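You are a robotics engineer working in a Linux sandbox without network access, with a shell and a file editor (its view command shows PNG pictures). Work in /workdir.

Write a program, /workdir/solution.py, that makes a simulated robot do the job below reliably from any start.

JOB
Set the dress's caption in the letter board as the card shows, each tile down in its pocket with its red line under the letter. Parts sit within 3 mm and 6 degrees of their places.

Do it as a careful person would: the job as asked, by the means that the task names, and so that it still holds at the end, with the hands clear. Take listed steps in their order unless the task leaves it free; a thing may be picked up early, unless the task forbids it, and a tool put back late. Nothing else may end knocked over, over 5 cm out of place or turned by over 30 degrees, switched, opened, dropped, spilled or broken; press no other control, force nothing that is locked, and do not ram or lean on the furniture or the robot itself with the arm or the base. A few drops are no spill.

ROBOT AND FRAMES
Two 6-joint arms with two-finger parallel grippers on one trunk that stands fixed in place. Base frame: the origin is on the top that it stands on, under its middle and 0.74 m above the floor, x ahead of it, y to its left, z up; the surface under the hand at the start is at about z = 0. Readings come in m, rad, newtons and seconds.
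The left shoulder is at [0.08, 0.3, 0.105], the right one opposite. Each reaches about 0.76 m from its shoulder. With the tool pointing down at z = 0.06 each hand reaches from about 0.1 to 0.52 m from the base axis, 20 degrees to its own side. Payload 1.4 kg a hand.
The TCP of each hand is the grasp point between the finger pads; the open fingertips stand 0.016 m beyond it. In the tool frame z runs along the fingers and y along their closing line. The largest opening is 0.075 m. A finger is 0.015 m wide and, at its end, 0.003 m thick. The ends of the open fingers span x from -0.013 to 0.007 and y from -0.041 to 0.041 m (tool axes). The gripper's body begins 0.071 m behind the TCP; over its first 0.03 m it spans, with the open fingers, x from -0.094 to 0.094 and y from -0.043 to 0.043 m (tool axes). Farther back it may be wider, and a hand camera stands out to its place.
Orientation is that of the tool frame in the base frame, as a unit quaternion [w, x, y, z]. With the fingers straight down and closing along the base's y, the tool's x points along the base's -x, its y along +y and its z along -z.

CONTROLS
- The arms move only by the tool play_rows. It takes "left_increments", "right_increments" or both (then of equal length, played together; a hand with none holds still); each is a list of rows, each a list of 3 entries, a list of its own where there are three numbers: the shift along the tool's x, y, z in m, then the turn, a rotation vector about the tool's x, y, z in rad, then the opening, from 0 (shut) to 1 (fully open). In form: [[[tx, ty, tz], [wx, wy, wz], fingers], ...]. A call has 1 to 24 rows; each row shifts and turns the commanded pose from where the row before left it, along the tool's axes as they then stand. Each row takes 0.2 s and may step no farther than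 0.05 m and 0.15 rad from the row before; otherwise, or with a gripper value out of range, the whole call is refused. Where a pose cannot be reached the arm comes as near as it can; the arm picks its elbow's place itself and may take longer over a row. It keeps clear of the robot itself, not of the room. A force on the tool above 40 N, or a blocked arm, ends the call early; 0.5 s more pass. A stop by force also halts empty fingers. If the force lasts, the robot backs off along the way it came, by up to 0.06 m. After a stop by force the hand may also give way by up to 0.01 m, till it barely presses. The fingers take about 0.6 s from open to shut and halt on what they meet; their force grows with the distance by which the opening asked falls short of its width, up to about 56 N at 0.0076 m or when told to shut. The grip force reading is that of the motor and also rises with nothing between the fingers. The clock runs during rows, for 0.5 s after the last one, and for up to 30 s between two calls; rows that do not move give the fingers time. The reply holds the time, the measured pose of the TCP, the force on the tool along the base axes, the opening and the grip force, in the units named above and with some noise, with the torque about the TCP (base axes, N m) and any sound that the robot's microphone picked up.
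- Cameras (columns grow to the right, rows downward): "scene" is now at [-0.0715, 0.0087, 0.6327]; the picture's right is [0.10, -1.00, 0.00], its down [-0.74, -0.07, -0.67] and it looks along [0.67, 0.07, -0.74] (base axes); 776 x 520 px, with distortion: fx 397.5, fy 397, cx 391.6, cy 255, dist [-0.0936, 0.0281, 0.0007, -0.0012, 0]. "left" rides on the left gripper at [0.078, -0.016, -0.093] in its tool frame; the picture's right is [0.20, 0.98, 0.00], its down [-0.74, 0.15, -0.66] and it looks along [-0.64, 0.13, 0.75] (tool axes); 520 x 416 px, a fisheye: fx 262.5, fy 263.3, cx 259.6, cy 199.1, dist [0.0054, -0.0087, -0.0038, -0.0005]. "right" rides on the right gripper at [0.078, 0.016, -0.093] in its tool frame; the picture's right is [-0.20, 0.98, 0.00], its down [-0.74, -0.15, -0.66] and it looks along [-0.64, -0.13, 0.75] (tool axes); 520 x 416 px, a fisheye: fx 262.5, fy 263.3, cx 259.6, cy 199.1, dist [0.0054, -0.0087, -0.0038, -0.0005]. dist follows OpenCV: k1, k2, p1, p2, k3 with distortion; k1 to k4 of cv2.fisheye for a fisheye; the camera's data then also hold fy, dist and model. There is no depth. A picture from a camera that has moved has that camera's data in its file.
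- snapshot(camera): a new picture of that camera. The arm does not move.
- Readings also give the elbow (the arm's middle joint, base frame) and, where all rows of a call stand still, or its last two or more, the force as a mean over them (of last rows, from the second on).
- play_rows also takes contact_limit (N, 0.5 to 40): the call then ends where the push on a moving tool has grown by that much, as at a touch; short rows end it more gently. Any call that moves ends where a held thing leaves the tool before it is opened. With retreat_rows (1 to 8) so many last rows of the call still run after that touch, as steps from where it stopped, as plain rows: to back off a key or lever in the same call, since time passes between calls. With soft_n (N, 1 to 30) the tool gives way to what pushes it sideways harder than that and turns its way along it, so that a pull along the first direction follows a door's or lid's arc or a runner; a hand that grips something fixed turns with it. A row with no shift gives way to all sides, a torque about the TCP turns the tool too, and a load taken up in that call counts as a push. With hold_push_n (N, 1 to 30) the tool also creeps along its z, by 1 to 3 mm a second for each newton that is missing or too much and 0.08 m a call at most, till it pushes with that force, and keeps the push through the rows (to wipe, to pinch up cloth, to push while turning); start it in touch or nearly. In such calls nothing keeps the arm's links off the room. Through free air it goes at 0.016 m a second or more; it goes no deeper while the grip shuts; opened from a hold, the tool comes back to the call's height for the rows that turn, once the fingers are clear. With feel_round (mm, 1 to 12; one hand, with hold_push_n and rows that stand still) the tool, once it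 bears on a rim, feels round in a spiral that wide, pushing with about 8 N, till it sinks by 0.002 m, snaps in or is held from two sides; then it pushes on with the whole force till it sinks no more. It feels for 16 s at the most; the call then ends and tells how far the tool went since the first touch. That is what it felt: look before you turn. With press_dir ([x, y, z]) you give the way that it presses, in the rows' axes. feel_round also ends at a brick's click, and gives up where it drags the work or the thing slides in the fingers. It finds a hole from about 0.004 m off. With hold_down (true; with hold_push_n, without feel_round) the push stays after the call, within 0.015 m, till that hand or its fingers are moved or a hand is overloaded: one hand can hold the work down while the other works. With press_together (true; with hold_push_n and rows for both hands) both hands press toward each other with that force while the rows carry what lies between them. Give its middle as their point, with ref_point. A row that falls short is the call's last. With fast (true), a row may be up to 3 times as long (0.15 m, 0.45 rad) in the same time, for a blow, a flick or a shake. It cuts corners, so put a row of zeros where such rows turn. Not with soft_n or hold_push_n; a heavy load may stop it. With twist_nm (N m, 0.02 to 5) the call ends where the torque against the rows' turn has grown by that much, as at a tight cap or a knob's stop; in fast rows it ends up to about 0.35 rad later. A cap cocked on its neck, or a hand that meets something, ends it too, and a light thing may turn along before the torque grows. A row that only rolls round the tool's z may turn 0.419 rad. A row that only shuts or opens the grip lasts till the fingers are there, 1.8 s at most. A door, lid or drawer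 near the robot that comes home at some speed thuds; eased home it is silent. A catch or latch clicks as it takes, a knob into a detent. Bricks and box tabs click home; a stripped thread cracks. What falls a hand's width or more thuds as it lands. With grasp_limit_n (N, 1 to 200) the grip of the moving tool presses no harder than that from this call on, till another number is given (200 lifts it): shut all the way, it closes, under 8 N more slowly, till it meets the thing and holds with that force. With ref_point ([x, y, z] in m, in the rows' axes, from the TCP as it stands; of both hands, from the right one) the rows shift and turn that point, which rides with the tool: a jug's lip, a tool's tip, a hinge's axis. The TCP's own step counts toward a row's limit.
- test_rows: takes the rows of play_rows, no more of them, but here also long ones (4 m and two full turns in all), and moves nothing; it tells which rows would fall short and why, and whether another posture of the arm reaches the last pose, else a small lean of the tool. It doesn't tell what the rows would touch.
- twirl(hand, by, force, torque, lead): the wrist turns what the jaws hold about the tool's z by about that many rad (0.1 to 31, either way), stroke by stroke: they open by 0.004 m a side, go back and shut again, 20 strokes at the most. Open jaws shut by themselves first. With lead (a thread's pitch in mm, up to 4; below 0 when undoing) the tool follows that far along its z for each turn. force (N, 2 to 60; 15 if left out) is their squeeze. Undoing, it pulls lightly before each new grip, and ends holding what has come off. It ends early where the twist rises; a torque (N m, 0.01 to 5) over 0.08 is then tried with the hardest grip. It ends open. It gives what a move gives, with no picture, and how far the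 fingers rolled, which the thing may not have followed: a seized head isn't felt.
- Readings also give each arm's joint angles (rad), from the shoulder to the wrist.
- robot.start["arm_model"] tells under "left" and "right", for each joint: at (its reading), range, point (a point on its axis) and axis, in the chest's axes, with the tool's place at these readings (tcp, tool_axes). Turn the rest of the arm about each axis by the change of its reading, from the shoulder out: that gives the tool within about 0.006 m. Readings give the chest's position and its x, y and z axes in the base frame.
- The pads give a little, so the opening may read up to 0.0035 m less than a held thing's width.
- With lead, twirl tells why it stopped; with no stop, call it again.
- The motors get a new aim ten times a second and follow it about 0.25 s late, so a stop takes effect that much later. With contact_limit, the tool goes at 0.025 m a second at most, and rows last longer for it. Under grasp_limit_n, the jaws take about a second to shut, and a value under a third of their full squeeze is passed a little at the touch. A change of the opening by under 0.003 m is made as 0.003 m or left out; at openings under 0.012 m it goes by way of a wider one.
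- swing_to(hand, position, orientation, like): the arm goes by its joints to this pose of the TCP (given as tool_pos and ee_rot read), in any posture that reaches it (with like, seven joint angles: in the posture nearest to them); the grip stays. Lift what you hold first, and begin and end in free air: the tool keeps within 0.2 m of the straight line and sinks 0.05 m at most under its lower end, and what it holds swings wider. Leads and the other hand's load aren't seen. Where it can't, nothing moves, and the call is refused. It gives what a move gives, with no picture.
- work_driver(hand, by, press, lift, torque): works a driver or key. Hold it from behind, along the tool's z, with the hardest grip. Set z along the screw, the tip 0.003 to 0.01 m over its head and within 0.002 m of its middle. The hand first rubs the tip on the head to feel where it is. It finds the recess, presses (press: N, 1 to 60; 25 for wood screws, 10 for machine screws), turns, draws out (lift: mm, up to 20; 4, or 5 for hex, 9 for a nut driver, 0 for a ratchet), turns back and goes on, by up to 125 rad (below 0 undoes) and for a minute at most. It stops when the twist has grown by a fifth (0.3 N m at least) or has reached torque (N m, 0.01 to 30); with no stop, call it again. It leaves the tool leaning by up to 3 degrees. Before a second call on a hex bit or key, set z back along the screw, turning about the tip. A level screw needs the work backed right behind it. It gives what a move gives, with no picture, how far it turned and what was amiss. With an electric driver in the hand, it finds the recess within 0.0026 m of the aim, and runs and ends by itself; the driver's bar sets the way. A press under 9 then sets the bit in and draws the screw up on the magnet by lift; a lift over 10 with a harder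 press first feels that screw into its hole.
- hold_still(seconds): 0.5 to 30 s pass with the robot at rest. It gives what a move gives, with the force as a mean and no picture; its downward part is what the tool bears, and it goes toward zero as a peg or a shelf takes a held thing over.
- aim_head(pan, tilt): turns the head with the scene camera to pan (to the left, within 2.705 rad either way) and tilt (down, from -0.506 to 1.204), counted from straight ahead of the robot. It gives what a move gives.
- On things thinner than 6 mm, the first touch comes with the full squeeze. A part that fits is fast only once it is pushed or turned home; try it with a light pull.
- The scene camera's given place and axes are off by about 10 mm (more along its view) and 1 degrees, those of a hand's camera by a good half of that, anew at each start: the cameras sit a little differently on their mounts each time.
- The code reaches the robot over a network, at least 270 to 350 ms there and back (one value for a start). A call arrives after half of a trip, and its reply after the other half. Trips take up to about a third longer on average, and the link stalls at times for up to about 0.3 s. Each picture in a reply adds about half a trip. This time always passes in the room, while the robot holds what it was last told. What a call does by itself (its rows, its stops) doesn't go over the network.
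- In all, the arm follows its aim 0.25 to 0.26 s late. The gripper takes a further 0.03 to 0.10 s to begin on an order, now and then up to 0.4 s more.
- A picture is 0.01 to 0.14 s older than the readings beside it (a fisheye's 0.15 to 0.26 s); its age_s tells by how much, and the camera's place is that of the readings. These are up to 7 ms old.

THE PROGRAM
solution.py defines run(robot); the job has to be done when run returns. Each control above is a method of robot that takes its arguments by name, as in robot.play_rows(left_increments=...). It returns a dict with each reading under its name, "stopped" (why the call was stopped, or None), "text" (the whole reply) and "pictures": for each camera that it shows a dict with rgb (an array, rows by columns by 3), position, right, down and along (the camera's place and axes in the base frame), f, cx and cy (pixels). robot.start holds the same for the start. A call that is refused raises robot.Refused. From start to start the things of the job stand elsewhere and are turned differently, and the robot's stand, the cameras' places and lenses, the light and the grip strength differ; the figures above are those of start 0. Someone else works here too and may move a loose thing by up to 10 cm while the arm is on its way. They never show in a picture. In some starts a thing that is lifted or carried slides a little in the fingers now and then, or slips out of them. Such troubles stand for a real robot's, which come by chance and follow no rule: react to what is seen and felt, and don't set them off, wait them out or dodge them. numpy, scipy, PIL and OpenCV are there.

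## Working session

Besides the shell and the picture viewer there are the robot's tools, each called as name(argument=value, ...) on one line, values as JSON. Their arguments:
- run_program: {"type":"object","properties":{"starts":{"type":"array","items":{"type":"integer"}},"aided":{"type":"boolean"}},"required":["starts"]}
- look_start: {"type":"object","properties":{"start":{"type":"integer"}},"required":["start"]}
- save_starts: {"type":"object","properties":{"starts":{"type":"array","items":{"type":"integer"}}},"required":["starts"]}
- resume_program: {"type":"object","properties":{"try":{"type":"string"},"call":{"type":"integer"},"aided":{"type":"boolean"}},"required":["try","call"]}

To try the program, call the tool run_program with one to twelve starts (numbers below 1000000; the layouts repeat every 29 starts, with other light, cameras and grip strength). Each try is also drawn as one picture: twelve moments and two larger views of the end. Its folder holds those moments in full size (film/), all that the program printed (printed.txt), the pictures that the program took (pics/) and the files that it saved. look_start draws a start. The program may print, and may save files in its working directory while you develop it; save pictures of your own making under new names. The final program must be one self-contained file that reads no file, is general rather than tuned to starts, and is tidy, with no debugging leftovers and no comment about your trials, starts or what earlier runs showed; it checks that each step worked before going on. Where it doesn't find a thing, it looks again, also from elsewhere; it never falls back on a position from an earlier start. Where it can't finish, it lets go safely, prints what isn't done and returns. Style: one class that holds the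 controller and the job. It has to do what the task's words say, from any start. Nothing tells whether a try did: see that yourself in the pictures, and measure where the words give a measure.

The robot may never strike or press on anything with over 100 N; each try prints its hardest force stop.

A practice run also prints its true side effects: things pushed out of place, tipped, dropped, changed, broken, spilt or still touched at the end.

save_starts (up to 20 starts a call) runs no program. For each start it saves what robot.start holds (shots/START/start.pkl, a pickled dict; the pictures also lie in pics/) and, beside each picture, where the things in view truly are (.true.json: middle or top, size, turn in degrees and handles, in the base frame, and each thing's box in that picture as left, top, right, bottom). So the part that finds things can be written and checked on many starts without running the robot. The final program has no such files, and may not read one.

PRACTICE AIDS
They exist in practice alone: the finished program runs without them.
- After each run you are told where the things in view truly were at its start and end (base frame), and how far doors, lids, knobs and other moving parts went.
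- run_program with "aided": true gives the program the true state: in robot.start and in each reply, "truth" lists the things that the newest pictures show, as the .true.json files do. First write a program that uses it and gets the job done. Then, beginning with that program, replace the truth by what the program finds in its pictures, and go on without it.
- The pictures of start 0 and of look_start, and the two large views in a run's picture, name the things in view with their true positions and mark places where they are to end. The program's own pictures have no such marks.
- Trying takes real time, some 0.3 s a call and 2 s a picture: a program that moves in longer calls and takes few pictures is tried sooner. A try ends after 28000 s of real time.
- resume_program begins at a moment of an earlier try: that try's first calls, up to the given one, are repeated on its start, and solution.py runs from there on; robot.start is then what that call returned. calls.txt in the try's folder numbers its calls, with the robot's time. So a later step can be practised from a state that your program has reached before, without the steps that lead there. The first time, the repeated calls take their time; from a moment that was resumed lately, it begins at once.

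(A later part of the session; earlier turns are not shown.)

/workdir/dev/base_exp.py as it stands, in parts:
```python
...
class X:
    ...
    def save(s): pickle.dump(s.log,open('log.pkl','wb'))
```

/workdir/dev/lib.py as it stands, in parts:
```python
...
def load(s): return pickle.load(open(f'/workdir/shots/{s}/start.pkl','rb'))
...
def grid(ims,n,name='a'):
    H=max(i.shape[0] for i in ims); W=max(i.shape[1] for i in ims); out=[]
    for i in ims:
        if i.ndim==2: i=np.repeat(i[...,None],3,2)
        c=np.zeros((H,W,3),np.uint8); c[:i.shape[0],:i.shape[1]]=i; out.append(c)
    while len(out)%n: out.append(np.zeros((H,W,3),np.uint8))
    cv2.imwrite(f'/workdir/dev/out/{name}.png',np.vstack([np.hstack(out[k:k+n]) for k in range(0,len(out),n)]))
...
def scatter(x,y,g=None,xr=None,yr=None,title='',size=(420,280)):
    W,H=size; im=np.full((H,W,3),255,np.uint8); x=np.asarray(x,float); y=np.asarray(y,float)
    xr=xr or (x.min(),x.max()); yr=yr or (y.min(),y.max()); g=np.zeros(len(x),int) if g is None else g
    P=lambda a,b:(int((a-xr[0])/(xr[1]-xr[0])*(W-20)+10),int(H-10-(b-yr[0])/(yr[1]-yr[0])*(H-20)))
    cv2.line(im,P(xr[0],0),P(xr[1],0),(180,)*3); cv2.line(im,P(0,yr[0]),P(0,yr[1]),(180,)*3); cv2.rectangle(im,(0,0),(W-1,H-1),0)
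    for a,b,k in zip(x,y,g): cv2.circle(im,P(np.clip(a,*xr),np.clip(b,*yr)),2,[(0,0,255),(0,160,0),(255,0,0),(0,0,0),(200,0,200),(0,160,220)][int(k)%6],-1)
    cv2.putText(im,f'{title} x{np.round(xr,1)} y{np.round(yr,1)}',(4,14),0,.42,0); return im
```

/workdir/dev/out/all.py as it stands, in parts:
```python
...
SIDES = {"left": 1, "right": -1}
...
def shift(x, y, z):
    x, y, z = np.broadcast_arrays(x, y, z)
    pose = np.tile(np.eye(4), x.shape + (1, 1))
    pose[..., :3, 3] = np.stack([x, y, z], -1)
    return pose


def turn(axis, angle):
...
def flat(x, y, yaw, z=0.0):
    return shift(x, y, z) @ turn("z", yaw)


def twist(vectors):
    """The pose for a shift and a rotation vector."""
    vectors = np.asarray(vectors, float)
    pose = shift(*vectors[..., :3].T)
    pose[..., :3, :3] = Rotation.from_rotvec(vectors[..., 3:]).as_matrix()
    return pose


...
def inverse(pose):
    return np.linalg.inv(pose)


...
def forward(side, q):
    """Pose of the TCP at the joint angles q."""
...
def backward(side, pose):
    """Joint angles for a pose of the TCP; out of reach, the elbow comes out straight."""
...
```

```bash
cd /workdir/dev; cat > q2.py <<'E'
from lib import *
for run in sys.argv[1:]:
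    M=pickle.load(open(f'/workdir/runs/{run}/moves.pkl','rb')); n=0
    print('==',run)
    for m in M:
        if m['text']:
            side=1 if m['arm']=='left' else -1
            q=np.array(m['q']); q=np.array([q[0],q[1],q[3],q[4],q[5]-np.pi/2,q[6]])
            qc=backward(side,m['cmd']); d=(np.array(m['pos'])-m['cmd'][:3,3])*1e3
            if np.linalg.norm(d)<16 and 'stopped' not in m['text'][:20]: continue
            n+=1
            if n<14: print(m['call'],m['arm'][0],len(m['rows']),'S' if 'stopped' in m['text'][:20] else ' ','cmd',np.round(qc,2),'err',np.round(q-qc,2),np.round(d),'F',np.round(m['force']))
    print(n)
E
python q2.py 017_start34 017_start43 017_start42 017_start31 017_start35 | sed 's/  */ /g'
```

```text
== 017_start34
10 l 24 cmd [-0.62 0.79 0.83 1.22 0.17 -0.49] err [ 1.16 -0.07 0.1 -0.02 -0.01 0.95] [ 5. 38. 2.] F [ 4. -2. 1.]
20 l 24 cmd [ 0.56 -0.15 1.97 1.29 0.01 0.07] err [-0.95 0.12 -0.11 -0.07 -0. -0.13] [ 58. -13. -2.] F [3. 1. 3.]
24 l 24 cmd [-0.61 0.37 1.38 0.65 0.01 0.05] err [ 1.13 -0.04 0.04 0.05 -0. -0.11] [ 4. 47. -2.] F [ 4. -2. 2.]
33 r 24 cmd [0.6 0.75 0.89 1.15 0. 0. ] err [-0.09 -0.08 0.12 -0.01 0. -0.01] [ 5. -46. 3.] F [1. 0. 1.]
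49 r 24 cmd [ 0.79 -0.06 1.99 1.27 0.01 0.37] err [-0.17 0.17 -0.24 -0.07 -0.02 -0.09] [90. 19. 10.] F [2. 1. 0.]
62 r 24 cmd [ 0.58 0.75 0.82 0.93 0.01 -0.03] err [-0.16 -0.15 0.23 0.1 0.03 -0.22] [ -10. -121. -7.] F [-6. -3. -3.]
65 r 24 cmd [-0.44 0.72 0.81 1.32 0.63 -1.04] err [ 0.08 0.02 -0.05 0. -1.21 0.07] [14. 29. 2.] F [ 2. 0. -0.]
84 l 24 cmd [ 0.56 -0.17 1.99 1.28 0.01 0.08] err [-1.03 0.13 -0.14 -0.08 0. -0.16] [59. 13. 6.] F [2. 1. 1.]
97 r 24 cmd [-0.55 -0.12 1.97 1.35 0.01 -0.02] err [ 0.37 0.42 -0.41 -0.21 0.1 0.15] [176. 23. -20.] F [4. 0. 0.]
101 r 24 cmd [ 0.56 1.08 0.49 1. -0.34 0.42] err [-0.31 -0.35 0.5 0.01 0.57 -0.13] [ -28. -185. 18.] F [-9. -3. -3.]
104 r 24 cmd [-0.55 -0.12 1.97 1.35 0.01 -0.02] err [ 0.41 0.46 -0.46 -0.23 0.11 0.16] [195. 32. -21.] F [4. 1. 1.]
108 r 24 cmd [ 0.56 1.07 0.52 0.99 -0.34 0.42] err [-0.33 -0.35 0.5 0.03 0.57 -0.13] [ -32. -196. 19.] F [-9. -3. -3.]
120 r 24 cmd [-0.56 -0.13 1.97 1.35 0. -0.02] err [ 0.38 0.4 -0.4 -0.22 0.12 0.15] [177. 23. -15.] F [6. 0. 2.]
57
== 017_start43
10 l 24 cmd [-0.62 0.79 0.83 1.22 0.17 -0.49] err [ 1.15 -0.07 0.11 -0.02 -0.01 0.95] [ 6. 43. 3.] F [-7. 4. -3.]
24 l 24 cmd [ 0.55 -0.18 1.98 1.22 0.01 0.03] err [-0.94 0.08 -0.06 -0.02 0.04 0.1 ] [ 36. -23. -2.] F [4. 2. 1.]
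78 l 24 cmd [-0.52 1.02 0.52 1.15 -0.53 0.98] err [ 0.92 -0.07 0.08 0.1 0.29 -1.27] [ -1. 100. -2.] F [ 9. -4. 2.]
81 l 24 cmd [ 0.55 -0.19 1.99 1.22 0.01 0.04] err [-0.75 0.4 -0.36 -0.15 -0.18 -0.4 ] [164. -59. -11.] F [ 4. -0. 0.]
85 l 24 cmd [-0.53 1.03 0.48 1.2 -0.5 0.99] err [ 0.81 -0.3 0.48 -0.11 0.12 -1.76] [ 8. 151. 9.] F [-2. 1. 1.]
88 l 24 cmd [ 0.55 -0.19 1.99 1.22 0.01 0.04] err [-0.74 0.4 -0.36 -0.15 -0.17 -0.41] [163. -59. -11.] F [2. 1. 1.]
92 l 24 cmd [-0.53 1.05 0.43 1.23 -0.49 0.99] err [ 0.82 -0.3 0.48 -0.12 0.11 -1.77] [ 10. 143. 9.] F [-6. 2. -3.]
93 l 8 cmd [-0.53 1.05 0.43 1.23 -0.49 0.99] err [ 1.05 -0.02 -0.02 -0.02 0.01 -1.97] [ 8. -0. 15.] F [-6. 3. -0.]
95 l 24 cmd [ 0.55 -0.19 1.99 1.22 0.01 0.04] err [-0.73 0.4 -0.37 -0.22 -0.24 -0.43] [187. -70. -6.] F [-3. -1. -2.]
99 l 24 cmd [-0.53 1. 0.52 1.19 -0.48 0.99] err [ 0.84 -0.31 0.47 -0.2 0.07 -1.79] [ 19. 123. 24.] F [-10. 4. -3.]
102 l 24 cmd [-0.01 0.67 1.1 1.25 0.58 -1.54] err [ 0.06 0.01 -0.04 -0.01 -0.14 2.74] [ -1. -42. 2.] F [-6. 1. -2.]
109 l 24 cmd [-0.13 0.7 1.2 1.18 0.43 1.48] err [ 0.22 -0.01 -0. -0.01 0.05 -2. ] [-34. 7. -2.] F [ 4. -0. 1.]
119 l 24 cmd [-0.44 0.86 0.91 1.08 -0.37 -2.02] err [ 0.75 -0.06 -0.02 0.17 0.32 2.63] [-20. 146. -10.] F [-3. 3. -0.]
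65
== 017_start42
10 l 24 cmd [-0.88 0.44 1.38 1.01 -0.17 0.49] err [ 1.72 -0.02 0.03 0. 0.01 -0.96] [ 9. 18. 1.] F [-4. 4. -2.]
25 l 24 cmd [ 0.56 -0.15 1.98 1.3 0.01 0.05] err [-0.95 0.13 -0.12 -0.06 -0.03 -0.17] [ 59. -12. -2.] F [2. 0. 1.]
27 r 24 cmd [ 0.57 0.5 1.29 1.17 0.3 -1. ] err [-0.16 -0.09 0.11 0. -0.55 0.14] [ 6. -76. 4.] F [-3. -1. -2.]
30 r 24 cmd [ 0.65 0.57 1.16 1.36 -0.34 1.54] err [-0.02 -0.02 0.03 -0.04 0.55 -0.52] [-19. -5. -0.] F [-1. -2. -1.]
37 r 24 cmd [ 0.57 0.28 1.57 1.23 0.36 -1.54] err [-0.07 -0.03 0.06 0. -0.7 0.61] [-26. -34. -2.] F [-2. -1. -1.]
56 r 24 cmd [ 0.08 0.79 0.7 0.99 -0.35 0.45] err [ 0.14 -0.18 0.29 0. 0.62 -0.01] [-60. 78. -9.] F [-6. -1. -2.]
87 l 24 cmd [ 0.56 -0.14 1.96 1.3 0.01 0.04] err [-0.73 0.2 -0.12 -0.07 -0.1 -0.67] [ 83. -52. -19.] F [-2. -1. -2.]
89 r 24 cmd [ 0.92 1.04 0.46 1.25 0.05 -0.13] err [-0.4 -0.36 0.58 -0.14 -0.09 0.03] [ 80. -195. 13.] F [-9. -5. -4.]
143 l 24 cmd [ 0.56 -0.14 1.96 1.3 0. 0.04] err [-0.88 0.21 -0.18 -0.09 0.05 0.06] [ 85. -17. -6.] F [4. 0. 2.]
205 r 24 cmd [-0.56 -0.18 2. 1.27 0.01 -0.03] err [ 0.35 0.32 -0.29 -0.1 0.03 0.17] [124. 41. -8.] F [ 3. -1. 2.]
226 l 24 cmd [ 0.14 0.64 1.17 1.09 -0.12 0.51] err [-0.21 0.03 -0.04 0. 0.04 -0.93] [ 9. -26. -1.] F [6. 0. 2.]
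267 l 24 cmd [ 0.56 -0.14 1.97 1.3 0. 0.04] err [-1.02 0.06 -0.05 -0.02 0.01 -0.02] [25. -7. -1.] F [3. 2. 1.]
280 r 24 cmd [ 0.31 0.79 0.9 1.44 0.17 -1.79] err [-0.03 0.01 -0.01 -0.03 -0.29 0.43] [ -4. -24. -2.] F [ 1. -0. 0.]
26
== 017_start31
24 l 24 cmd [ 0.54 -0.17 1.98 1.28 0. -0.07] err [-0.92 0.13 -0.1 -0.06 0.03 0.21] [ 53. -11. -3.] F [3. 1. 1.]
26 r 24 cmd [ 0.62 0.79 0.83 1.22 -0.17 0.49] err [-0.08 -0.08 0.13 -0.03 0.33 -0.04] [ 5. -45. 3.] F [-3. -2. -1.]
63 r 24 cmd [-0.59 -0.16 1.97 1.27 0.02 -0.02] err [ 0.48 0.12 -0.16 -0.02 -0.14 -0.34] [80. 89. 10.] F [ 3. -0. 2.]
71 l 24 cmd [ 0.56 -0.15 1.98 1.27 0.01 -0.06] err [-1.03 0.12 -0.14 -0.09 -0. 0.12] [58. 11. 5.] F [ 2. -1. 0.]
97 r 24 cmd [0.4 1.1 0.44 1.41 0.33 1.96] err [-0. 0.04 -0.07 -0.03 -0.66 -0. ] [15. 5. 5.] F [-7. -2. -2.]
187 l 24 cmd [ 0.56 -0.16 1.99 1.26 0. -0.06] err [-0.88 0.05 0. -0.06 0. -0.07] [ 30. -32. -12.] F [ 1. -2. -1.]
189 r 24 cmd [ 1.3 0.84 0.94 1.23 -0.33 -1.83] err [-0.86 -0.46 0.58 -0.09 0.5 0.82] [ 133. -366. 20.] F [-2. -2. -1.]
199 r 24 cmd [0.32 1.04 0.56 1.38 0.33 1.88] err [ 0.43 -0.05 -0. 0.06 -0.37 -1.65] [-147. 78. -9.] F [-8. -8. -3.]
212 l 24 cmd [-0.85 0.48 1.41 1.24 -0.34 1.59] err [ 1.12 -0.26 0.29 -0.05 0.14 -2.52] [ 46. 224. 16.] F [-1. 1. -1.]
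399 l 24 cmd [-0.6 0.5 1.43 0.76 -0.48 0.75] err [ 0.96 0.19 -0.33 0.12 0.33 -0.94] [112. 115. -1.] F [ 2. -0. 1.]
479 l 24 cmd [ 0.56 -0.16 1.99 1.27 0. -0.06] err [-1. 0.14 -0.1 -0.07 -0.03 -0.06] [48. -1. -9.] F [2. 2. 0.]
490 r 24 cmd [ 0.58 0.78 0.93 1.31 -0.03 0.55] err [-0.07 -0.02 0.04 -0.01 0.04 -0.26] [ 12. -37. 1.] F [5. 1. 1.]
1255 l 24 cmd [0.12 0.57 1.38 0.98 0.31 2. ] err [-0.24 0.08 -0.1 -0.04 0.2 -2.78] [-24. 14. -1.] F [ 2. -1. -1.]
27
== 017_start35
10 l 24 cmd [-0.58 0.79 0.83 1.22 -0.17 0.49] err [ 1.09 -0.08 0.12 -0.02 0.02 -0.94] [ 7. 44. 3.] F [ 2. -2. 2.]
25 r 24 cmd [ 0.62 0.79 0.83 1.22 -0.17 0.49] err [-0.08 -0.08 0.12 -0.02 0.33 -0.03] [ 6. -43. 3.] F [-8. -5. -3.]
48 r 24 cmd [ 0.68 -0.1 1.81 1.38 0.02 -0.38] err [-0.41 -0.08 0.06 -0.05 0.07 0.49] [ 27. -79. -0.] F [-2. -0. -2.]
51 r 24 cmd [-0.08 0.82 0.65 1.01 0.38 -0.41] err [ 0.03 -0.04 0.05 0.01 -0.75 0. ] [-11. 13. 2.] F [-6. 1. -4.]
58 r 24 cmd [ 0.83 -0.33 2.18 1.08 0.32 -1. ] err [-0.25 0.38 -0.38 -0.16 -0.42 0.51] [153. 9. 16.] F [3. 1. 0.]
61 r 24 cmd [-0.28 0.86 0.67 1.37 -0.28 1.04] err [ 0.55 -0.6 0.93 -0.32 0.26 -1.02] [-140. 246. -1.] F [-5. -1. -2.]
95 l 24 cmd [ 0.57 -0.14 1.97 1.29 -0.01 0. ] err [-0.76 0.39 -0.38 -0.21 0.1 0.14] [173. -32. -12.] F [6. 1. 1.]
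113 l 24 cmd [-0.96 0.72 1.1 0.78 -0.06 0.06] err [ 1.56 -0.21 0.26 0.08 0.01 -0.11] [ 78. 179. 11.] F [-6. 6. -2.]
133 l 24 cmd [ 0.57 -0.15 1.97 1.29 -0.02 0. ] err [-0.79 0.39 -0.36 -0.18 0.08 0.13] [161. -27. -13.] F [2. 0. 1.]
154 r 24 cmd [-0.57 -0.16 1.98 1.26 0.02 0.02] err [ 0.31 0.32 -0.29 -0.15 0.05 0.16] [134. 20. -9.] F [-2. 3. 0.]
247 l 24 cmd [-0.76 -0.61 2.46 1.27 -0.03 1.82] err [ 1.37 0.72 -0.56 -0.21 -0.11 -1.97] [ 88. -101. 5.] F [-1. 0. 1.]
263 l 24 cmd [ 0.57 -0.15 1.98 1.29 -0.02 -0. ] err [-0.8 0.11 -0.05 -0.07 0. -0.33] [ 52. -38. -14.] F [ 2. -0. 1.]
265 r 24 cmd [ 1.17 0.91 0.79 1.43 -0.25 -1.43] err [-0.74 -0.46 0.64 -0.2 0.38 0.63] [ 92. -304. 20.] F [-1. -1. 2.]
35
```

```bash
cd /workdir/dev; cat > q2.py <<'E'
from lib import *
def J(m):
    q=m['q']; s=1 if m['arm']=='left' else -1
    return s,np.array([-s*q[0],q[1],q[3],q[4],s*(q[5]-np.pi/2),-s*q[6]])
if __name__=='__main__':
  for run in sys.argv[2:]:
    M=pickle.load(open(f'/workdir/runs/{run}/moves.pkl','rb')); n=0
    print('==',run)
    for m in M:
        st='stopped' in m['text'][:20]
        if m['text'] and (len(m['rows'])<24 or st):
            side,q=J(m)
            qc=backward(side,m['cmd']); d=(np.array(m['pos'])-m['cmd'][:3,3])*1e3
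            if np.linalg.norm(d)<16 and not st: continue
            n+=1
            if n<=int(sys.argv[1]): print(m['call'],m['arm'][0],len(m['rows']),'S' if st else ' ','cmd',np.round(qc[1:4],2),'err',np.round(q-qc,2),np.round(d),'F',np.round(m['force']))
    print(n)
E
python q2.py 12 017_start34 017_start43 017_start42 017_start31 017_start35 | sed 's/  */ /g; s/\.\([] ]\)/\1/g'
```

```text
== 017_start34
141 l 21 cmd [1.31 0.36 0.94] err [-0.01 -0.1 0.03 -0.08 0.02 -0 ] [ 14 -15 58] F [-2 -2 10]
148 l 9 cmd [0.54 1.77 1.06] err [ 0 -0.04 -0.01 0.04 -0.02 -0.01] [ 0 -1 18] F [0 2 8]
373 r 5 cmd [1.07 0.46 1.32] err [-0 0.07 -0.07 0.04 -0 0 ] [ -1 -1 -18] F [ 0 -1 -1]
474 r 3 cmd [1.25 0.36 0.98] err [ 0 0.01 -0.1 0.02 -0 0 ] [10 2 23] F [-3 0 4]
476 r 9 cmd [1 0.52 0.94] err [-0 0.25 -0.37 0.26 -0 0.01] [-11 -1 -46] F [18 4 7]
479 r 3 cmd [1.08 0.45 1.14] err [ 0.12 0.2 -0.1 0.08 -0.44 0.14] [-13 3 -54] F [-82 -18 1]
481 r 8 cmd [0.99 0.71 0.74] err [ 0.14 0.3 -0.38 0.49 -0.56 0.32] [-59 -0 -50] F [-60 -13 2]
483 r 4 cmd [1.2 0.41 1.25] err [-0.01 0.07 -0.05 -0.03 0 -0 ] [ 8 -1 -25] F [-71 -18 1]
485 r 17 cmd [1.11 0.5 0.92] err [ 0.33 0.16 -0.13 0.3 -1.44 1.26] [-55 10 -48] F [-71 -18 2]
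487 r 3 cmd [1.21 0.4 1.25] err [-0 0.07 -0.04 -0.03 0 -0 ] [ 8 0 -25] F [-72 -17 1]
489 r 6 cmd [1.12 0.45 0.92] err [ 0.11 0.15 -0.09 0.29 -0.43 0.18] [-59 -1 -47] F [-72 -17 1]
491 r 3 cmd [1.21 0.4 1.25] err [-0 0.07 -0.04 -0.04 0 -0 ] [ 8 0 -25] F [-72 -17 2]
30
== 017_start43
93 l 8 cmd [1.05 0.43 1.23] err [ 0 -0.02 -0.02 -0.02 0.01 -0.01] [ 8 -0 15] F [-6 3 -0]
243 l 6 cmd [1.04 0.41 1.42] err [ 0 -0.03 0.04 -0.16 0 -0 ] [ 27 -20 12] F [ 1 -1 -2]
254 l 4 cmd [1 0.49 1.39] err [ 0 -0.02 0.04 -0.11 0 0 ] [ 15 -11 0] F [ 1 -2 -3]
274 l 4 cmd [1.13 0.36 1.43] err [-0 -0.07 0.11 -0.2 0 0 ] [ 24 -22 12] F [-3 2 -2]
338 l 19 cmd [1 0.5 1.48] err [ 0 -0.04 0.07 -0.21 0 0 ] [39 -9 9] F [-13 4 -6]
459 r 5 cmd [0.95 0.62 1.48] err [ 0 0.03 -0.06 -0.03 -0 0 ] [16 4 5] F [-11 -3 -4]
466 l 6 cmd [0.99 0.44 1.17] err [ 0.01 0.03 0.11 0.02 -0 0 ] [-23 2 -51] F [ 2 -0 -6]
469 l 19 cmd [0.97 0.47 1.23] err [-0.06 0.03 0.09 -0.03 0.48 -1.29] [-28 -4 -46] F [12 -1 2]
472 l 21 cmd [0.82 0.87 1.07] err [-0.18 0.2 -0.31 0.14 0.43 1.71] [-34 -4 -58] F [10 0 4]
474 l 4 cmd [1 0.49 1.29] err [-0 0.05 0.05 -0.1 0 -0 ] [ 15 -1 -33] F [12 -0 1]
486 l 13 cmd [0.99 0.43 1.45] err [ 0 -0.02 0.01 -0.18 0 -0 ] [40 2 12] F [-11 0 -6]
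488 l 19 cmd [0.97 0.46 1.48] err [-0.03 0.03 0.05 -0.29 0.43 -1.51] [ 44 -3 -17] F [9 0 0]
16
== 017_start42
327 r 20 cmd [1.05 0.42 1.49] err [-0 0.01 -0.03 -0.08 -0 0 ] [24 -2 7] F [-9 0 -3]
1
== 017_start31
1304 l 17 cmd [1.02 0.48 1.46] err [-0.01 0.09 -0.15 -0.06 0.03 0.08] [34 14 -4] F [-1 -0 -2]
1
== 017_start35
295 r 5 cmd [1.08 0.42 1.49] err [ 0 -0.02 0.03 -0.09 -0 0 ] [15 5 11] F [-5 -1 -2]
600 l 5 cmd [0.97 0.59 1.34] err [ 0.03 0.17 -0.33 0.19 0 0.01] [14 11 -2] F [ 0 0 -0]
602 l 2 cmd [0.97 0.64 1.3 ] err [ 0.04 0.12 -0.18 0.13 -0 0.01] [ 9 14 -10] F [ 2 -2 0]
3
```

```bash
cd /workdir/dev; cat > q3.py <<'E'
from q2 import *
run=sys.argv[1]; M=pickle.load(open(f'/workdir/runs/{run}/moves.pkl','rb'))
for m in M:
    if int(sys.argv[2])<=m['call']<=int(sys.argv[3]):
        side,q=J(m); qc=backward(side,m['cmd'])
        print(m['call'],m['arm'][0],len(m['rows']),f"t{m['t']:.1f}",'cmd',np.round(qc,2),'q',np.round(q,2),np.round(np.array(m['pos'])*1e3),'F',np.round(m['force']),m['text'].split('t:')[0][:int(sys.argv[4])].replace('\n',' '))
E
python q3.py 017_start43 463 475 420| sed 's/  */ /g; s/\.\([] ]\)/\1/g';  python q3.py 017_start43 240 244 420| sed 's/  */ /g; s/\.\([] ]\)/\1/g'; python q3.py 017_start34 465 481 300| sed 's/  */ /g; s/\.\([] ]\)/\1/g'
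```

```text
464 l 6 t1027.2 cmd [ 0.26 0.85 0.66 1.33 0.31 -0.97] q [ 0.26 0.86 0.65 1.31 0.31 -0.97] [554 446 116] F [5 1 1] 
466 l 6 t1030.8 cmd [-0 0.99 0.44 1.17 0.23 -0.52] q [ 0 1.02 0.55 1.19 0.23 -0.52] [603 317 67] F [ 2 -0 -6] 
468 l 3 t1033.6 cmd [ 0 1 0.49 1.27 0.23 -0.52] q [ 0 0.99 0.53 1.22 0.23 -0.52] [601 318 85] F [ 6 1 -1] 
469 l 19 t1035.3 cmd [ 0.08 0.97 0.47 1.23 -0.36 1.05] q [ 0.02 1 0.56 1.2 0.12 -0.24] [596 318 72] F [12 -1 2] 
471 l 2 t1037.9 cmd [ 0.01 1.02 0.47 1.3 0.12 -0.24] q [ 0.01 1 0.53 1.2 0.13 -0.24] [602 318 84] F [-23 -1 -11] 
472 l 21 t1038.9 cmd [ 0.2 0.82 0.87 1.07 -0.31 -1.95] q [ 0.01 1.02 0.56 1.21 0.12 -0.24] [592 317 60] F [10 0 4] 
474 l 4 t1041.9 cmd [ 0.01 1 0.49 1.29 0.12 -0.24] q [ 0.01 1.04 0.54 1.19 0.12 -0.24] [600 315 54] F [12 -0 1] 
242 l 24 t547.7 cmd [-0.69 1.04 0.41 1.42 -0.18 0.89] q [-0.49 0.81 0.81 1.27 -0.14 0.75] [493 74 92] F [-6 3 -2] 
243 l 6 t549.7 cmd [-0.69 1.04 0.41 1.42 -0.18 0.89] q [-0.69 1.01 0.45 1.25 -0.18 0.89] [492 -50 96] F [ 1 -1 -2] 
466 r 16 t997.6 cmd [ 0.57 0.93 0.82 1.24 0.32 -1 ] q [ 0.57 0.94 0.79 1.26 0.33 -0.99] [469 -17 36] F [6 2 1] 
468 r 2 t1000.0 cmd [ 0.57 0.93 0.82 1.24 0.32 -1 ] q [ 0.57 0.94 0.79 1.26 0.33 -0.99] [469 -17 36] F [-2 -1 0] 
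469 r 5 t1001.9 cmd [ 0.57 0.95 0.59 1.46 0.33 -0.99] q [ 0.56 0.98 0.55 1.48 0.33 -1 ] [465 -21 79] F [0 1 1] 
471 r 18 t1007.2 cmd [ 0.08 1.09 0.51 0.93 -0.38 0.43] q [ 0.08 1.1 0.51 0.93 -0.37 0.43] [ 664 -293 61] F [-11 0 -3] 
473 r 24 t1013.5 cmd [ 0.08 1.25 0.36 0.98 -0.38 0.44] q [ 0.08 1.28 0.29 1.02 -0.39 0.44] [ 668 -296 19] F [-3 -1 1] 
474 r 3 t1014.9 cmd [ 0.08 1.25 0.36 0.98 -0.38 0.44] q [ 0.08 1.26 0.26 1 -0.38 0.44] [ 678 -295 43] F [-3 0 4] 
476 r 9 t1018.7 cmd [ 0.08 1 0.52 0.94 -0.39 0.45] q [ 0.08 1.25 0.15 1.2 -0.39 0.46] [ 651 -295 67] F [18 4 7] 
479 r 3 t1031.3 cmd [ 0.09 1.08 0.45 1.14 -0.4 0.46] q [ 0.2 1.28 0.35 1.21 -0.84 0.6 ] [ 616 -294 19] F [-82 -18 1] 
481 r 8 t1036.7 cmd [ 0.06 0.99 0.71 0.74 -0.27 0.28] q [ 0.2 1.3 0.34 1.23 -0.84 0.6 ] [ 614 -295 15] F [-60 -13 2] 
```

```bash
cd /workdir/runs; grep -h -E "STOPPED|TEXT" 017_start43/trace.txt | cut -c1-140| head -12; cd ../dev; python - <<'E'
from q2 import *
M=pickle.load(open(f'/workdir/runs/017_start43/moves.pkl','rb'))
for m in M:
    if m['call'] in (243,466): print(m['text'][:500]); print('--')
import os
for run in sorted(glob.glob('/workdir/runs/017*')):
    M=pickle.load(open(f'{run}/moves.pkl','rb')); L=pickle.load(open(f'{run}/log.pkl','rb')); out=[]
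    for a,k in (('left',0),('right',21)):
        Q=np.array([J(m)[1] for m in M if m['arm']==a]); st=np.mean([l['state'][k:k+6] for l in L[len(L)//2:]],0)
        out.append(f"q4max {Q[:,3].max():.2f} q3min {Q[:,2].min():.2f} q6 {Q[:,5].min():.2f} {Q[:,5].max():.2f} off {np.round(st,2)}")
    print(run[-2:],' | '.join(out))
E
```

```text
 274 STOPPED stopped in row 4 (left hand): the force on the tool passed its limit at 40 N (the readings are from after the stop); the
 276 STOPPED stopped in row 4 (left hand): the force on the tool passed its limit at 40 N (the readings are from after the stop); the
 466 STOPPED stopped in row 6 (left hand): the force on the tool passed its limit at 40 N (the readings are from after the stop); the
 469 STOPPED stopped in row 5 (left hand): the force on the tool passed its limit at 40 N (the readings are from after the stop); the
 472 STOPPED stopped in row 1 (left hand): the force on the tool passed its limit at 40 N (the readings are from after the stop); the
 474 STOPPED stopped in row 4 (left hand): the force on the tool passed its limit at 40 N (the readings are from after the stop); the
 488 STOPPED stopped in row 3 (left hand): the force on the tool passed its limit at 40 N (the readings are from after the stop); the
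 494 STOPPED stopped in row 11 (left hand): the force on the tool passed its limit at 40 N (the readings are from after the stop); th
 544 STOPPED stopped in row 6 (left hand): the force on the tool passed its limit at 40 N (the readings are from after the stop); the
 546 STOPPED stopped in row 6 (left hand): the force on the tool passed its limit at 40 N (the readings are from after the stop); the
 730 TEXT right hand out of reach, approached as far as the arm can: row 2 (row 2: the arm can't take that pose from this posture; short by 
t: 549.7
left_tool_pos: [0.4923, -0.0502, 0.0963]
left_ee_rot: [0.216, 0.704, 0.673, -0.066]
left_ft_force: [1.0, -0.6, -2.2]
left_ft_torque: [-0.47, -0.62, 0.03]
left_gripper_width: 0.0373
left_gripper_force: 20.9
left_joint angles: [0.688, 1.012, 0.0, 0.454, 1.253, 1.391, -0.888]
left_elbow: [0.2481, 0.1451, 0.2451]
right_tool_pos: [0.2323, -0.4056, 0.1227]
right_ee_rot: [0.024, 0.277, 0.961, -0.002]
right_ft_force: [0.2, -0.4, 0.0]
right_ft_torque: [0.02, -0.04, 0.01]
right_gripper_width: 0.0
--
t: 1030.8
left_tool_pos: [0.6032, 0.3171, 0.0674]
left_ee_rot: [0.211, -0.272, 0.937, 0.06]
left_ft_force: [2.2, -0.2, -5.6]
left_ft_torque: [-0.01, 0.06, 0.04]
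left_gripper_width: 0.0502
left_gripper_force: 0.0
left_joint angles: [-0.002, 1.016, 0.0, 0.552, 1.194, 1.799, 0.52]
left_elbow: [0.304, 0.2999, 0.2439]
right_tool_pos: [0.2356, -0.4023, 0.1239]
right_ee_rot: [0.022, 0.279, 0.96, 0.002]
right_ft_force: [-0.2, 0.6, 0.0]
right_ft_torque: [0.0, -0.04, 0.0]
right_gripper_width: 0.0443
right
--
29 q4max 1.49 q3min 0.35 q6 -1.85 1.88 off [ 0.02  0.   -0.01  0.04  0.01  0.  ] | q4max 1.48 q3min 0.45 q6 -1.76 1.92 off [ 0.01  0.01  0.   -0.03  0.   -0.01]
31 q4max 1.49 q3min 0.33 q6 -1.85 2.02 off [ 0.01  0.01 -0.03  0.07 -0.01  0.07] | q4max 1.44 q3min 0.37 q6 -1.84 1.96 off [-0.    0.   -0.02  0.07 -0.   -0.02]
32 q4max 1.51 q3min 0.33 q6 -1.84 1.89 off [-0.02  0.01 -0.01 -0.02 -0.    0.02] | q4max 1.46 q3min 0.44 q6 -1.75 1.81 off [-0.01  0.    0.    0.06 -0.01  0.06]
34 q4max 1.45 q3min 0.36 q6 -1.71 1.96 off [ 0.02  0.01 -0.    0.04 -0.02 -0.06] | q4max 1.51 q3min 0.15 q6 -1.84 1.68 off [ 0.01  0.   -0.01 -0.04 -0.01  0.02]
35 q4max 1.53 q3min 0.25 q6 -1.95 1.82 off [-0.01  0.   -0.    0.02  0.02  0.  ] | q4max 1.43 q3min 0.39 q6 -1.55 1.96 off [-0.01  0.   -0.01  0.05 -0.01 -0.05]
36 q4max 1.48 q3min 0.37 q6 -1.92 1.61 off [ 0.01  0.   -0.    0.    0.04  0.07] | q4max 1.48 q3min 0.42 q6 -1.50 1.91 off [ 0.01  0.   -0.02 -0.05  0.03 -0.07]
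39 q4max 1.46 q3min 0.41 q6 -1.91 1.83 off [-0.01 -0.    0.01 -0.01  0.03 -0.03] | q4max 1.40 q3min 0.43 q6 -1.51 1.62 off [ 0.    0.01 -0.    0.03 -0.02 -0.08]
40 q4max 1.46 q3min 0.39 q6 -1.90 1.89 off [ 0.    0.   -0.01  0.05  0.02 -0.03] | q4max 1.50 q3min 0.46 q6 -1.98 1.82 off [ 0.01  0.    0.   -0.04  0.01 -0.05]
42 q4max 1.45 q3min 0.45 q6 -1.40 1.81 off [ 0.01  0.    0.01  0.02 -0.01 -0.02] | q4max 1.46 q3min 0.39 q6 -1.79 1.86 off [ 0.    0.   -0.01  0.05 -0.01  0.02]
43 q4max 1.39 q3min 0.41 q6 -2.02 1.84 off [ 0.01  0.01 -0.03  0.14 -0.01 -0.03] | q4max 1.51 q3min 0.23 q6 -1.75 1.91 off [ 0.    0.   -0.01  0.05 -0.01 -0.01]
44 q4max 1.47 q3min 0.45 q6 -1.86 1.59 off [-0.01  0.   -0.   -0.01  0.04 -0.03] | q4max 1.49 q3min 0.48 q6 -1.87 1.56 off [-0.    0.01 -0.01 -0.02  0.   -0.01]
46 q4max 1.49 q3min 0.33 q6 -1.86 1.70 off [-0.01  0.   -0.02 -0.05  0.01  0.01] | q4max 1.52 q3min 0.35 q6 -1.81 1.60 off [-0.01  0.    0.   -0.01  0.01  0.03]
```

```bash
cd /workdir/dev; cat > q4.py <<'E'
from q2 import *
run,arm,side,B=sys.argv[1],sys.argv[2],int(sys.argv[3]),flat(*eval(sys.argv[4]))
L=pickle.load(open(f'/workdir/runs/{run}/log.pkl','rb'))
R=[]
for l in L:
    if l['arm']==arm and l['seen'] and np.linalg.norm((l['board']-B)[:2,3])<.025:
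        T=B@inverse(l['board'])@l['tool']; q=backward(side,l['read']); qt=backward(side,T)
        d=turn('z',-q[0])[:3,:3]@(T-l['read'])[:3,3]; r=turn('z',-q[0])[:3,:3]@Rotation.from_matrix(T[:3,:3]@l['read'][:3,:3].T).as_rotvec()
        R.append(np.r_[l['call'],q,qt-q,d*1e3,np.degrees(r)])
R=np.array(R); R=R[np.argsort(R[:,3])]
for r in R[np.unique(np.r_[np.arange(0,14,1),np.linspace(14,len(R)-1,16).astype(int)])]: print(int(r[0]),np.round(r[1:7],2),np.round(r[7:13],2),np.round(r[13:16]),np.round(r[16:],1))
E
python q4.py 017_start43 left 1 "(.481,-.016,np.radians(-89))" | sed 's/  */ /g; s/\.\([] ]\)/\1/g'
```

```text
655 [-0.83 0.98 0.52 1.33 0.18 -0.79] [ 0.04 0.17 -0.28 0.23 -0.02 -0.01] [-15 16 -16] [-1.6 6.8 2.5]
295 [-0.69 0.96 0.54 1.31 0.18 -0.65] [ 0.03 0.18 -0.3 0.24 -0.02 -0.01] [-16 13 -15] [-1.6 6.6 2.4]
273 [-0.69 0.98 0.54 1.3 0.17 -0.64] [ 0.03 0.19 -0.3 0.25 -0.02 -0.01] [-19 13 -20] [-1.4 7.8 2.4]
646 [-0.83 0.97 0.56 1.34 0.19 -0.79] [ 0.04 0.18 -0.32 0.25 -0.02 -0.01] [-14 16 -12] [-1.4 6.2 2.5]
286 [-0.69 0.97 0.57 1.3 0.17 -0.64] [ 0.04 0.19 -0.32 0.26 -0.02 -0.01] [-17 14 -16] [-1.6 7 2.5]
290 [-0.7 0.99 0.6 1.22 0.18 -0.65] [ 0.04 0.17 -0.28 0.23 -0.02 -0.01] [-15 15 -14] [-1.6 6.5 2.5]
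820 [-0.58 0.96 0.61 1.11 0.23 -0.51] [ 0.03 0.22 -0.37 0.28 -0.02 -0.02] [-16 11 -21] [-1.5 7.3 2.3]
847 [-0.59 0.93 0.62 1.11 0.24 -0.51] [ 0.03 0.22 -0.38 0.28 -0.02 -0.02] [-13 12 -19] [-1.5 6.7 2.2]
811 [-0.59 0.89 0.67 1.07 0.24 -0.5 ] [ 0.03 0.14 -0.23 0.2 -0.02 -0.02] [-11 12 -17] [-1.5 6.1 2.2]
292 [-0.7 0.98 0.68 1.17 0.18 -0.65] [ 0.04 0.14 -0.24 0.21 -0.02 -0.01] [-14 15 -13] [-1.6 6.4 2.6]
838 [-0.6 0.91 0.73 1.03 0.25 -0.51] [ 0.03 0.14 -0.21 0.2 -0.02 -0.02] [-14 11 -21] [-1.7 7 2.3]
650 [-0.83 0.93 0.73 1.21 0.19 -0.79] [ 0.04 0.12 -0.18 0.18 -0.02 -0.01] [-13 17 -12] [-1.5 6.3 2.6]
391 [-0.59 0.83 0.76 1.36 -0.08 1.01] [ 0.03 0.12 -0.2 0.19 -0.01 -0.02] [-14 11 -9] [-0.6 6.7 2.9]
676 [-0.57 0.83 0.8 1.38 0.07 1.04] [ 0.03 0.12 -0.19 0.18 -0.01 -0.02] [-11 11 -8] [-0.7 6 3 ]
376 [-0.6 0.82 0.82 1.32 -0.07 1.01] [ 0.03 0.12 -0.18 0.18 -0.01 -0.02] [-13 11 -9] [-0.6 6.7 2.7]
851 [-0.61 0.74 0.87 1.09 -0.16 0.5 ] [ 0.03 0.1 -0.14 0.16 -0.01 -0.02] [-12 11 -14] [-1 6.8 2.3]
125 [-0.45 0.91 0.89 1.04 -0.36 -2.02] [ 0.03 0.13 -0.2 0.19 -0.01 -0.01] [ -3 17 -17] [-1 7.1 2.3]
386 [-0.59 0.82 0.94 1.21 -0.09 1.01] [ 0.03 0.11 -0.16 0.17 -0 -0.02] [-13 12 -9] [-0.4 6.8 3 ]
582 [-0.23 0.8 0.96 1.22 -0.24 -1.78] [ 0.02 0.09 -0.11 0.14 -0.01 -0.03] [ -7 8 -13] [-0.9 6.8 2.8]
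220 [-0.32 0.82 1 1.12 -0.25 -1.88] [ 0.03 0.11 -0.17 0.17 -0.01 -0.02] [ -3 13 -12] [-0.9 6.6 2.5]
588 [-0.23 0.78 1.07 1.11 -0.25 -1.77] [ 0.02 0.08 -0.11 0.14 -0.01 -0.03] [ -6 9 -12] [-0.9 6.8 2.8]
369 [-1.11 0.74 1.1 1.2 -0.09 1.78] [ 0.05 0.08 -0.09 0.14 -0 -0.01] [-18 21 -13] [-0.3 7.1 3.1]
371 [-1.11 0.74 1.15 1.14 -0.08 1.78] [ 0.05 0.08 -0.09 0.14 -0 -0.01] [-18 21 -13] [-0.3 7.1 3.1]
359 [-0.45 0.63 1.33 0.96 -0.23 -2 ] [ 0.03 0.07 -0.09 0.12 -0.01 -0.02] [ -5 13 -13] [-1 6.4 2.9]
207 [-1.02 0.59 1.48 1.08 0.23 1.09] [ 0.05 0.07 -0.07 0.11 -0 0 ] [-14 20 -6] [-0.3 6.4 2.8]
262 [-0.01 0.27 1.69 0.97 -0.18 1.07] [ 0.01 0.06 -0.06 0.1 -0.01 -0.05] [-11 0 -7] [-0.8 6.4 3.2]
437 [-0.82 0.25 1.74 1.05 0.03 1.32] [ 0.04 0.07 -0.06 0.1 -0.01 -0.01] [-13 12 -9] [-0.5 6.5 3 ]
823 [-1 0.23 1.78 0.65 0.5 -0.86] [ 0.05 0.06 -0.04 0.09 -0.02 -0 ] [-12 16 -16] [-1.5 5.9 2.5]
658 [-0.39 -0.35 2.31 1.05 0.09 1.67] [ 0.02 0.08 -0.03 0.06 -0.01 -0.02] [-9 4 -9] [-0.7 6.1 2.7]
428 [-0.98 -0.43 2.53 0.92 0.01 1.26] [ 0.07 0.08 -0.02 0.05 -0.01 0.02] [-15 10 -7] [-0.6 6.6 3.1]
```

```bash
cd /workdir/dev; cat > q5.py <<'E'
from q2 import *
from scipy.optimize import least_squares
BT={29:(.48,0,-90),31:(.492,.04,-87),32:(.308,-.075,-164),34:(.536,-.051,-90),35:(.523,.002,-94),36:(.47,.01,-90),39:(.424,-.031,-94),40:(.466,.051,-96),42:(.417,-.025,4),43:(.481,-.016,-89),44:(.43,.05,-90),46:(.426,-.029,-89)}
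D={}
for s,b in BT.items():
    run=f'/workdir/runs/017_start{s}'; M=pickle.load(open(f'{run}/moves.pkl','rb')); L=pickle.load(open(f'{run}/log.pkl','rb')); B=flat(b[0],b[1],np.radians(b[2]))
    last=L[-1]['board']
    for a,side in SIDES.items():
        fk=np.array([forward(side,J(m)[1])[:3,3]-m['pos'] for m in M if m['arm']==a])*1e3
        S=[l for l in L if l['arm']==a and l['seen'] and np.linalg.norm((l['board']-last)[:2,3])<.012]
        q=np.array([backward(side,l['read']) for l in S]); T=np.array([B@inverse(l['board'])@l['tool'] for l in S]); D[s,a]=(side,q,T,np.array([l['call'] for l in S]))
        def res(x,prior=True):
            E=inverse(shift(*x[6:9])@forward(side,q+x[:6])@twist(x[9:15]))@T
            r=np.c_[E[:,:3,3]/.002,Rotation.from_matrix(E[:,:3,:3]).as_rotvec()/.008]
            return np.r_[r.ravel()/3,x/np.repeat([.05,.03,.001,.007],[6,3,3,3])] if prior else r
        x=least_squares(res,np.zeros(15)).x; r=res(x,False)
        if __name__=='__main__': print(s,a[0],len(S),'fk',np.round(fk.mean(0),1),np.round(fk.std(0).max(),1),'off',np.round(x[:6]*100).astype(int),'foot',np.round(x[6:9]*1e3).astype(int),'res mm',np.round(r[:,:3].std(0)*2,1),'deg',np.round(r[:,3:].std(0)*.46,1))
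E
python q5.py | sed 's/  */ /g; s/\.\([] ]\)/\1/g'
```

```text
29 l 70 fk [-0 0 -0] 0.3 off [0 0 0 3 1 0] foot [ 5 -1 -1] res mm [1.1 0.9 0.8] deg [0.2 0.2 0.2]
29 r 83 fk [ 0 0 -0.1] 0.3 off [ 0 1 0 -3 1 -1] foot [-7 -1 1] res mm [1.3 0.8 1.1] deg [0.2 0.2 0.2]
31 l 173 fk [-0 0 -0] 0.3 off [ 0 1 -2 6 -1 7] foot [ 9 -2 -5] res mm [1.3 0.8 1 ] deg [0.2 0.3 0.2]
31 r 38 fk [-0 0 -0.1] 0.3 off [ 0 1 -2 6 0 -2] foot [12 -1 -5] res mm [1.1 1.2 0.9] deg [0.3 0.3 0.1]
32 l 69 fk [-0 0 -0] 0.3 off [-1 1 -2 -2 0 2] foot [-5 4 -3] res mm [1.2 0.7 1 ] deg [0.2 0.2 0.1]
32 r 60 fk [ 0 -0 -0] 0.3 off [ 0 0 0 6 -1 5] foot [13 -1 -2] res mm [1 0.7 1.5] deg [0.2 0.2 0.1]
34 l 35 fk [-0 0 -0] 0.3 off [ 0 1 0 3 -2 -6] foot [7 5 0] res mm [1.1 1.3 0.8] deg [0.2 0.2 0.2]
34 r 64 fk [-0 0 -0] 0.3 off [-1 0 -1 -4 -1 2] foot [-15 3 -1] res mm [1.6 0.9 1.1] deg [0.2 0.3 0.2]
35 l 168 fk [ 0 0 -0] 0.3 off [-1 1 0 2 2 0] foot [ 3 1 -1] res mm [0.9 0.6 0.8] deg [0.1 0.2 0.1]
35 r 82 fk [-0 0 -0.1] 0.3 off [ 0 0 0 4 -1 -5] foot [ 9 3 -1] res mm [1.3 1.1 1.4] deg [0.2 0.3 0.2]
36 l 79 fk [-0 -0 -0.1] 0.3 off [-2 0 0 1 4 7] foot [3 0 0] res mm [1.4 0.8 1.1] deg [0.2 0.2 0.2]
36 r 76 fk [-0 0 -0] 0.3 off [-2 1 -3 -4 3 -7] foot [-20 3 -3] res mm [1.5 0.9 1 ] deg [0.2 0.3 0.2]
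39 l 93 fk [-0 -0 -0.1] 0.3 off [-1 0 1 -1 2 -3] foot [3 3 1] res mm [1.4 0.8 1.7] deg [0.3 0.3 0.2]
39 r 52 fk [ 0 0 -0] 0.3 off [ 0 1 0 3 -2 -8] foot [ 3 7 -1] res mm [1.1 0.9 1.1] deg [0.1 0.3 0.1]
40 l 134 fk [-0 -0 -0] 0.3 off [-2 0 -1 5 2 -3] foot [12 7 -5] res mm [1.4 1 1.5] deg [0.3 0.2 0.2]
40 r 44 fk [ 0 -0 0] 0.3 off [-1 0 0 -4 1 -5] foot [-12 3 0] res mm [1.1 0.6 1.1] deg [0.2 0.2 0.2]
42 l 77 fk [ 0 -0 -0.1] 0.3 off [ 1 0 0 2 -1 -2] foot [ 4 2 -1] res mm [0.7 0.7 1 ] deg [0.2 0.1 0.1]
42 r 74 fk [ 0 -0 -0] 0.3 off [ 0 1 0 5 -1 2] foot [10 -1 -2] res mm [0.9 0.7 0.6] deg [0.1 0.2 0.1]
43 l 88 fk [ 0 0 -0] 0.3 off [ 2 1 -2 12 -1 -3] foot [15 -4 -9] res mm [2.1 1.6 1.3] deg [0.2 0.3 0.2]
43 r 87 fk [-0 0 -0] 0.3 off [ 1 1 -1 5 -1 -1] foot [ 8 -4 -4] res mm [1.2 1.1 0.7] deg [0.2 0.2 0.2]
44 l 106 fk [-0 -0 -0] 0.3 off [-1 0 -1 0 4 -3] foot [-4 -1 -2] res mm [0.9 0.6 0.7] deg [0.1 0.2 0.1]
44 r 37 fk [ 0 0 -0] 0.3 off [-1 1 -2 -2 0 -1] foot [-11 1 -2] res mm [1.1 0.8 0.9] deg [0.2 0.2 0.1]
46 l 48 fk [-0 -0 -0] 0.3 off [ 0 1 -3 -4 1 2] foot [-17 0 -4] res mm [1.4 0.9 1.1] deg [0.2 0.3 0.2]
46 r 94 fk [ 0 0 -0] 0.3 off [-1 0 0 0 1 3] foot [-2 0 -1] res mm [1.1 0.8 1.4] deg [0.2 0.3 0.2]
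```

```bash
cd /workdir/dev; cat > q6.py <<'E'
from q5 import *
q0=np.array([0,.449,1.319,1.393,0,0])
def model(side,q,x,kind):
    T=forward(side,q+x[:6])
    if kind=='comp': T=shift(*(forward(side,q0)-forward(side,q0+x[:6]))[:3,3])@T
    if kind=='radial': T=T.copy(); T[:,:3,3]+=turn('z',q[:,0])[:,:3,:3]@x[15:18]
    if kind=='rotonly': T=T.copy(); T[:,:3,3]=forward(side,q+x[15:21])[:,:3,3]
    return shift(*x[6:9])@T@twist(x[9:15])
X={}
for kind,fp,tp,ep in [('plain',.004,.001,1e-6),('plain',.03,.001,1e-6),('plain',.002,.03,1e-6),('plain',.03,.03,1e-6),('comp',.002,.001,1e-6),('comp',.004,.001,1e-6),('radial',.002,.001,.03),('radial',.03,.001,.03),('rotonly',.002,.001,.03),('rotonly',.03,.001,.03)]:
    tot=[]; xs=[]
    for k,(side,q,T,c) in D.items():
        def res(x,prior=True):
            E=inverse(model(side,q,x,kind))@T
            r=np.c_[E[:,:3,3]/.002,Rotation.from_matrix(E[:,:3,:3]).as_rotvec()/.008]
            return np.r_[r.ravel()/3,x/np.repeat([.05,fp,tp,.007,ep],[6,3,3,3,6])] if prior else r
        f=least_squares(res,np.zeros(21),x_scale=np.repeat([.05,fp,tp,.007,ep],[6,3,3,3,6])); tot.append(np.r_[np.sqrt((res(f.x,False)**2).mean(0)),2*f.cost]); xs.append(f.x)
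    t=np.mean(tot,0); xs=np.array(xs); X[kind,fp,tp]=xs
    print(kind,fp,tp,'mm',np.round(t[:3]*2,2),'deg',np.round(t[3:6]*.46,2),'cost',round(t[6],1),'rms foot',np.round(np.sqrt((xs[:,6:12]**2).mean(0))*1e3,1),'off',np.round(np.sqrt((xs[:,:6]**2).mean(0)),3))
xs=X['plain',.03,.001]; A=np.linalg.lstsq(xs[:,:6],xs[:,6:9],rcond=None)[0]; print(np.round(A.T,2),np.round((xs[:,:6]@A-xs[:,6:9]).std(0)*1e3,1))
print(np.round(np.array([(forward(1,q0)-forward(1,q0+1e-5*e))[:3,3]*1e5 for e in np.eye(6)]).T,2))
E
python q6.py | sed 's/  */ /g; s/\.\([] ]\)/\1/g'
```

```text
plain 0.004 0.001 mm [1.33 1.03 1.13] deg [0.22 0.24 0.16] cost 22.6 rms foot [8.2 2.5 1.5 0.4 0.3 0.3] off [0.009 0.008 0.009 0.041 0.018 0.039]
plain 0.03 0.001 mm [1.23 0.9 1.08] deg [0.21 0.24 0.16] cost 16.9 rms foot [10 3.1 3.1 0.3 0.3 0.3] off [0.01 0.006 0.013 0.045 0.018 0.04 ]
plain 0.002 0.03 mm [1.52 1.41 1.31] deg [0.25 0.24 0.17] cost 30.8 rms foot [5.4 1.7 0.8 1.1 0.8 2.4] off [0.011 0.013 0.012 0.043 0.018 0.038]
plain 0.03 0.03 mm [1.06 0.86 1.09] deg [0.21 0.24 0.16] cost 15.7 rms foot [10 3.1 5 0.9 0.6 3 ] off [0.01 0.005 0.012 0.044 0.018 0.04 ]
comp 0.002 0.001 mm [1.27 0.92 1.1 ] deg [0.22 0.24 0.16] cost 18.7 rms foot [1.7 1.3 1 0.3 0.3 0.3] off [0.009 0.006 0.013 0.044 0.018 0.04 ]
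comp 0.004 0.001 mm [1.24 0.89 1.08] deg [0.21 0.24 0.16] cost 17.4 rms foot [2.3 1.6 1.2 0.3 0.3 0.3] off [0.009 0.006 0.013 0.045 0.018 0.04 ]
radial 0.002 0.001 mm [1.61 1.42 1.21] deg [0.21 0.24 0.16] cost 27.2 rms foot [4.1 1.4 0 0.4 0.4 0.4] off [0.01 0.009 0.014 0.044 0.018 0.039]
radial 0.03 0.001 mm [1.14 0.81 1.11] deg [0.2 0.24 0.16] cost 16.0 rms foot [10.5 3.4 1.3 0.4 0.3 0.3] off [0.01 0.009 0.013 0.044 0.018 0.04 ]
rotonly 0.002 0.001 mm [1.64 1.43 1.3 ] deg [0.2 0.24 0.16] cost 29.1 rms foot [4.2 1.5 0.4 0.4 0.5 0.4] off [0.011 0.015 0.015 0.015 0.018 0.039]
rotonly 0.03 0.001 mm [1.17 0.91 1.04] deg [0.2 0.24 0.16] cost 17.9 rms foot [9.7 3.5 1.7 0.4 0.5 0.3] off [0.011 0.015 0.015 0.015 0.018 0.039]
[[-0.07 -0.05 0.29 0.23 -0.01 0.02]
 [-0.36 0.02 0.02 0.01 -0.12 -0.04]
 [ 0.04 0.1 0.21 -0.05 0 -0 ]] [1.9 1.3 0.7]
[[ 0 -0.01 0.23 0.24 -0 -0 ]
 [-0.34 0 0 0 -0.17 -0.04]
 [ 0 0.32 0.2 -0.05 -0 0 ]]
```

```bash
cd /workdir/dev; cat > q7.py <<'E'
from q6 import *
off=dict(zip(D,X['comp',.002,.001]))
R=[]
for (s,a),x in off.items():
    M=pickle.load(open(f'/workdir/runs/017_start{s}/moves.pkl','rb'))
    stops={int(l.split()[0]) for l in open(f'/workdir/runs/017_start{s}/trace.txt') if 'STOPPED' in l}
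    for m in M:
        if m['arm']==a and len(m['rows'])<24 and not(s==34 and m['call']>474):
            side,q=J(m); qc=backward(side,m['cmd'])
            R.append(np.r_[s,side,m['call'],qc,q-qc,x[:6],np.linalg.norm(m['force']),m['call'] in stops,(np.array(m['pos'])-m['cmd'][:3,3])*1e3])
R=np.array(R); np.save('out/R.npy',R)
qc,e,o,F,st,d=R[:,3:9],R[:,9:15],R[:,15:21],R[:,21],R[:,22],R[:,23:26]
g=np.where(st>0,0,np.where(qc[:,2]<.5,4,np.where(qc[:,2]<.7,1,2)))
grid([scatter(qc[:,3]+o[:,3],e[:,3],g,(1.1,1.65),(-.25,.1),'e4 vs true q4'),scatter(qc[:,3],e[:,3],g,(1.1,1.65),(-.25,.1),'e4 vs q4'),
scatter(qc[:,2],e[:,2],g,(.3,1.2),(-.2,.2),'e3 vs q3'),scatter(qc[:,2],F,g,(.3,1.2),(0,40),'F vs q3'),scatter(qc[:,2],d[:,2],g,(.3,1.2),(-30,30),'dz vs q3'),scatter(qc[:,2],e[:,3],g,(.3,1.2),(-.25,.1),'e4 vs q3')],3)
E
python q7.py >/dev/null
```

```text
(no output)
```

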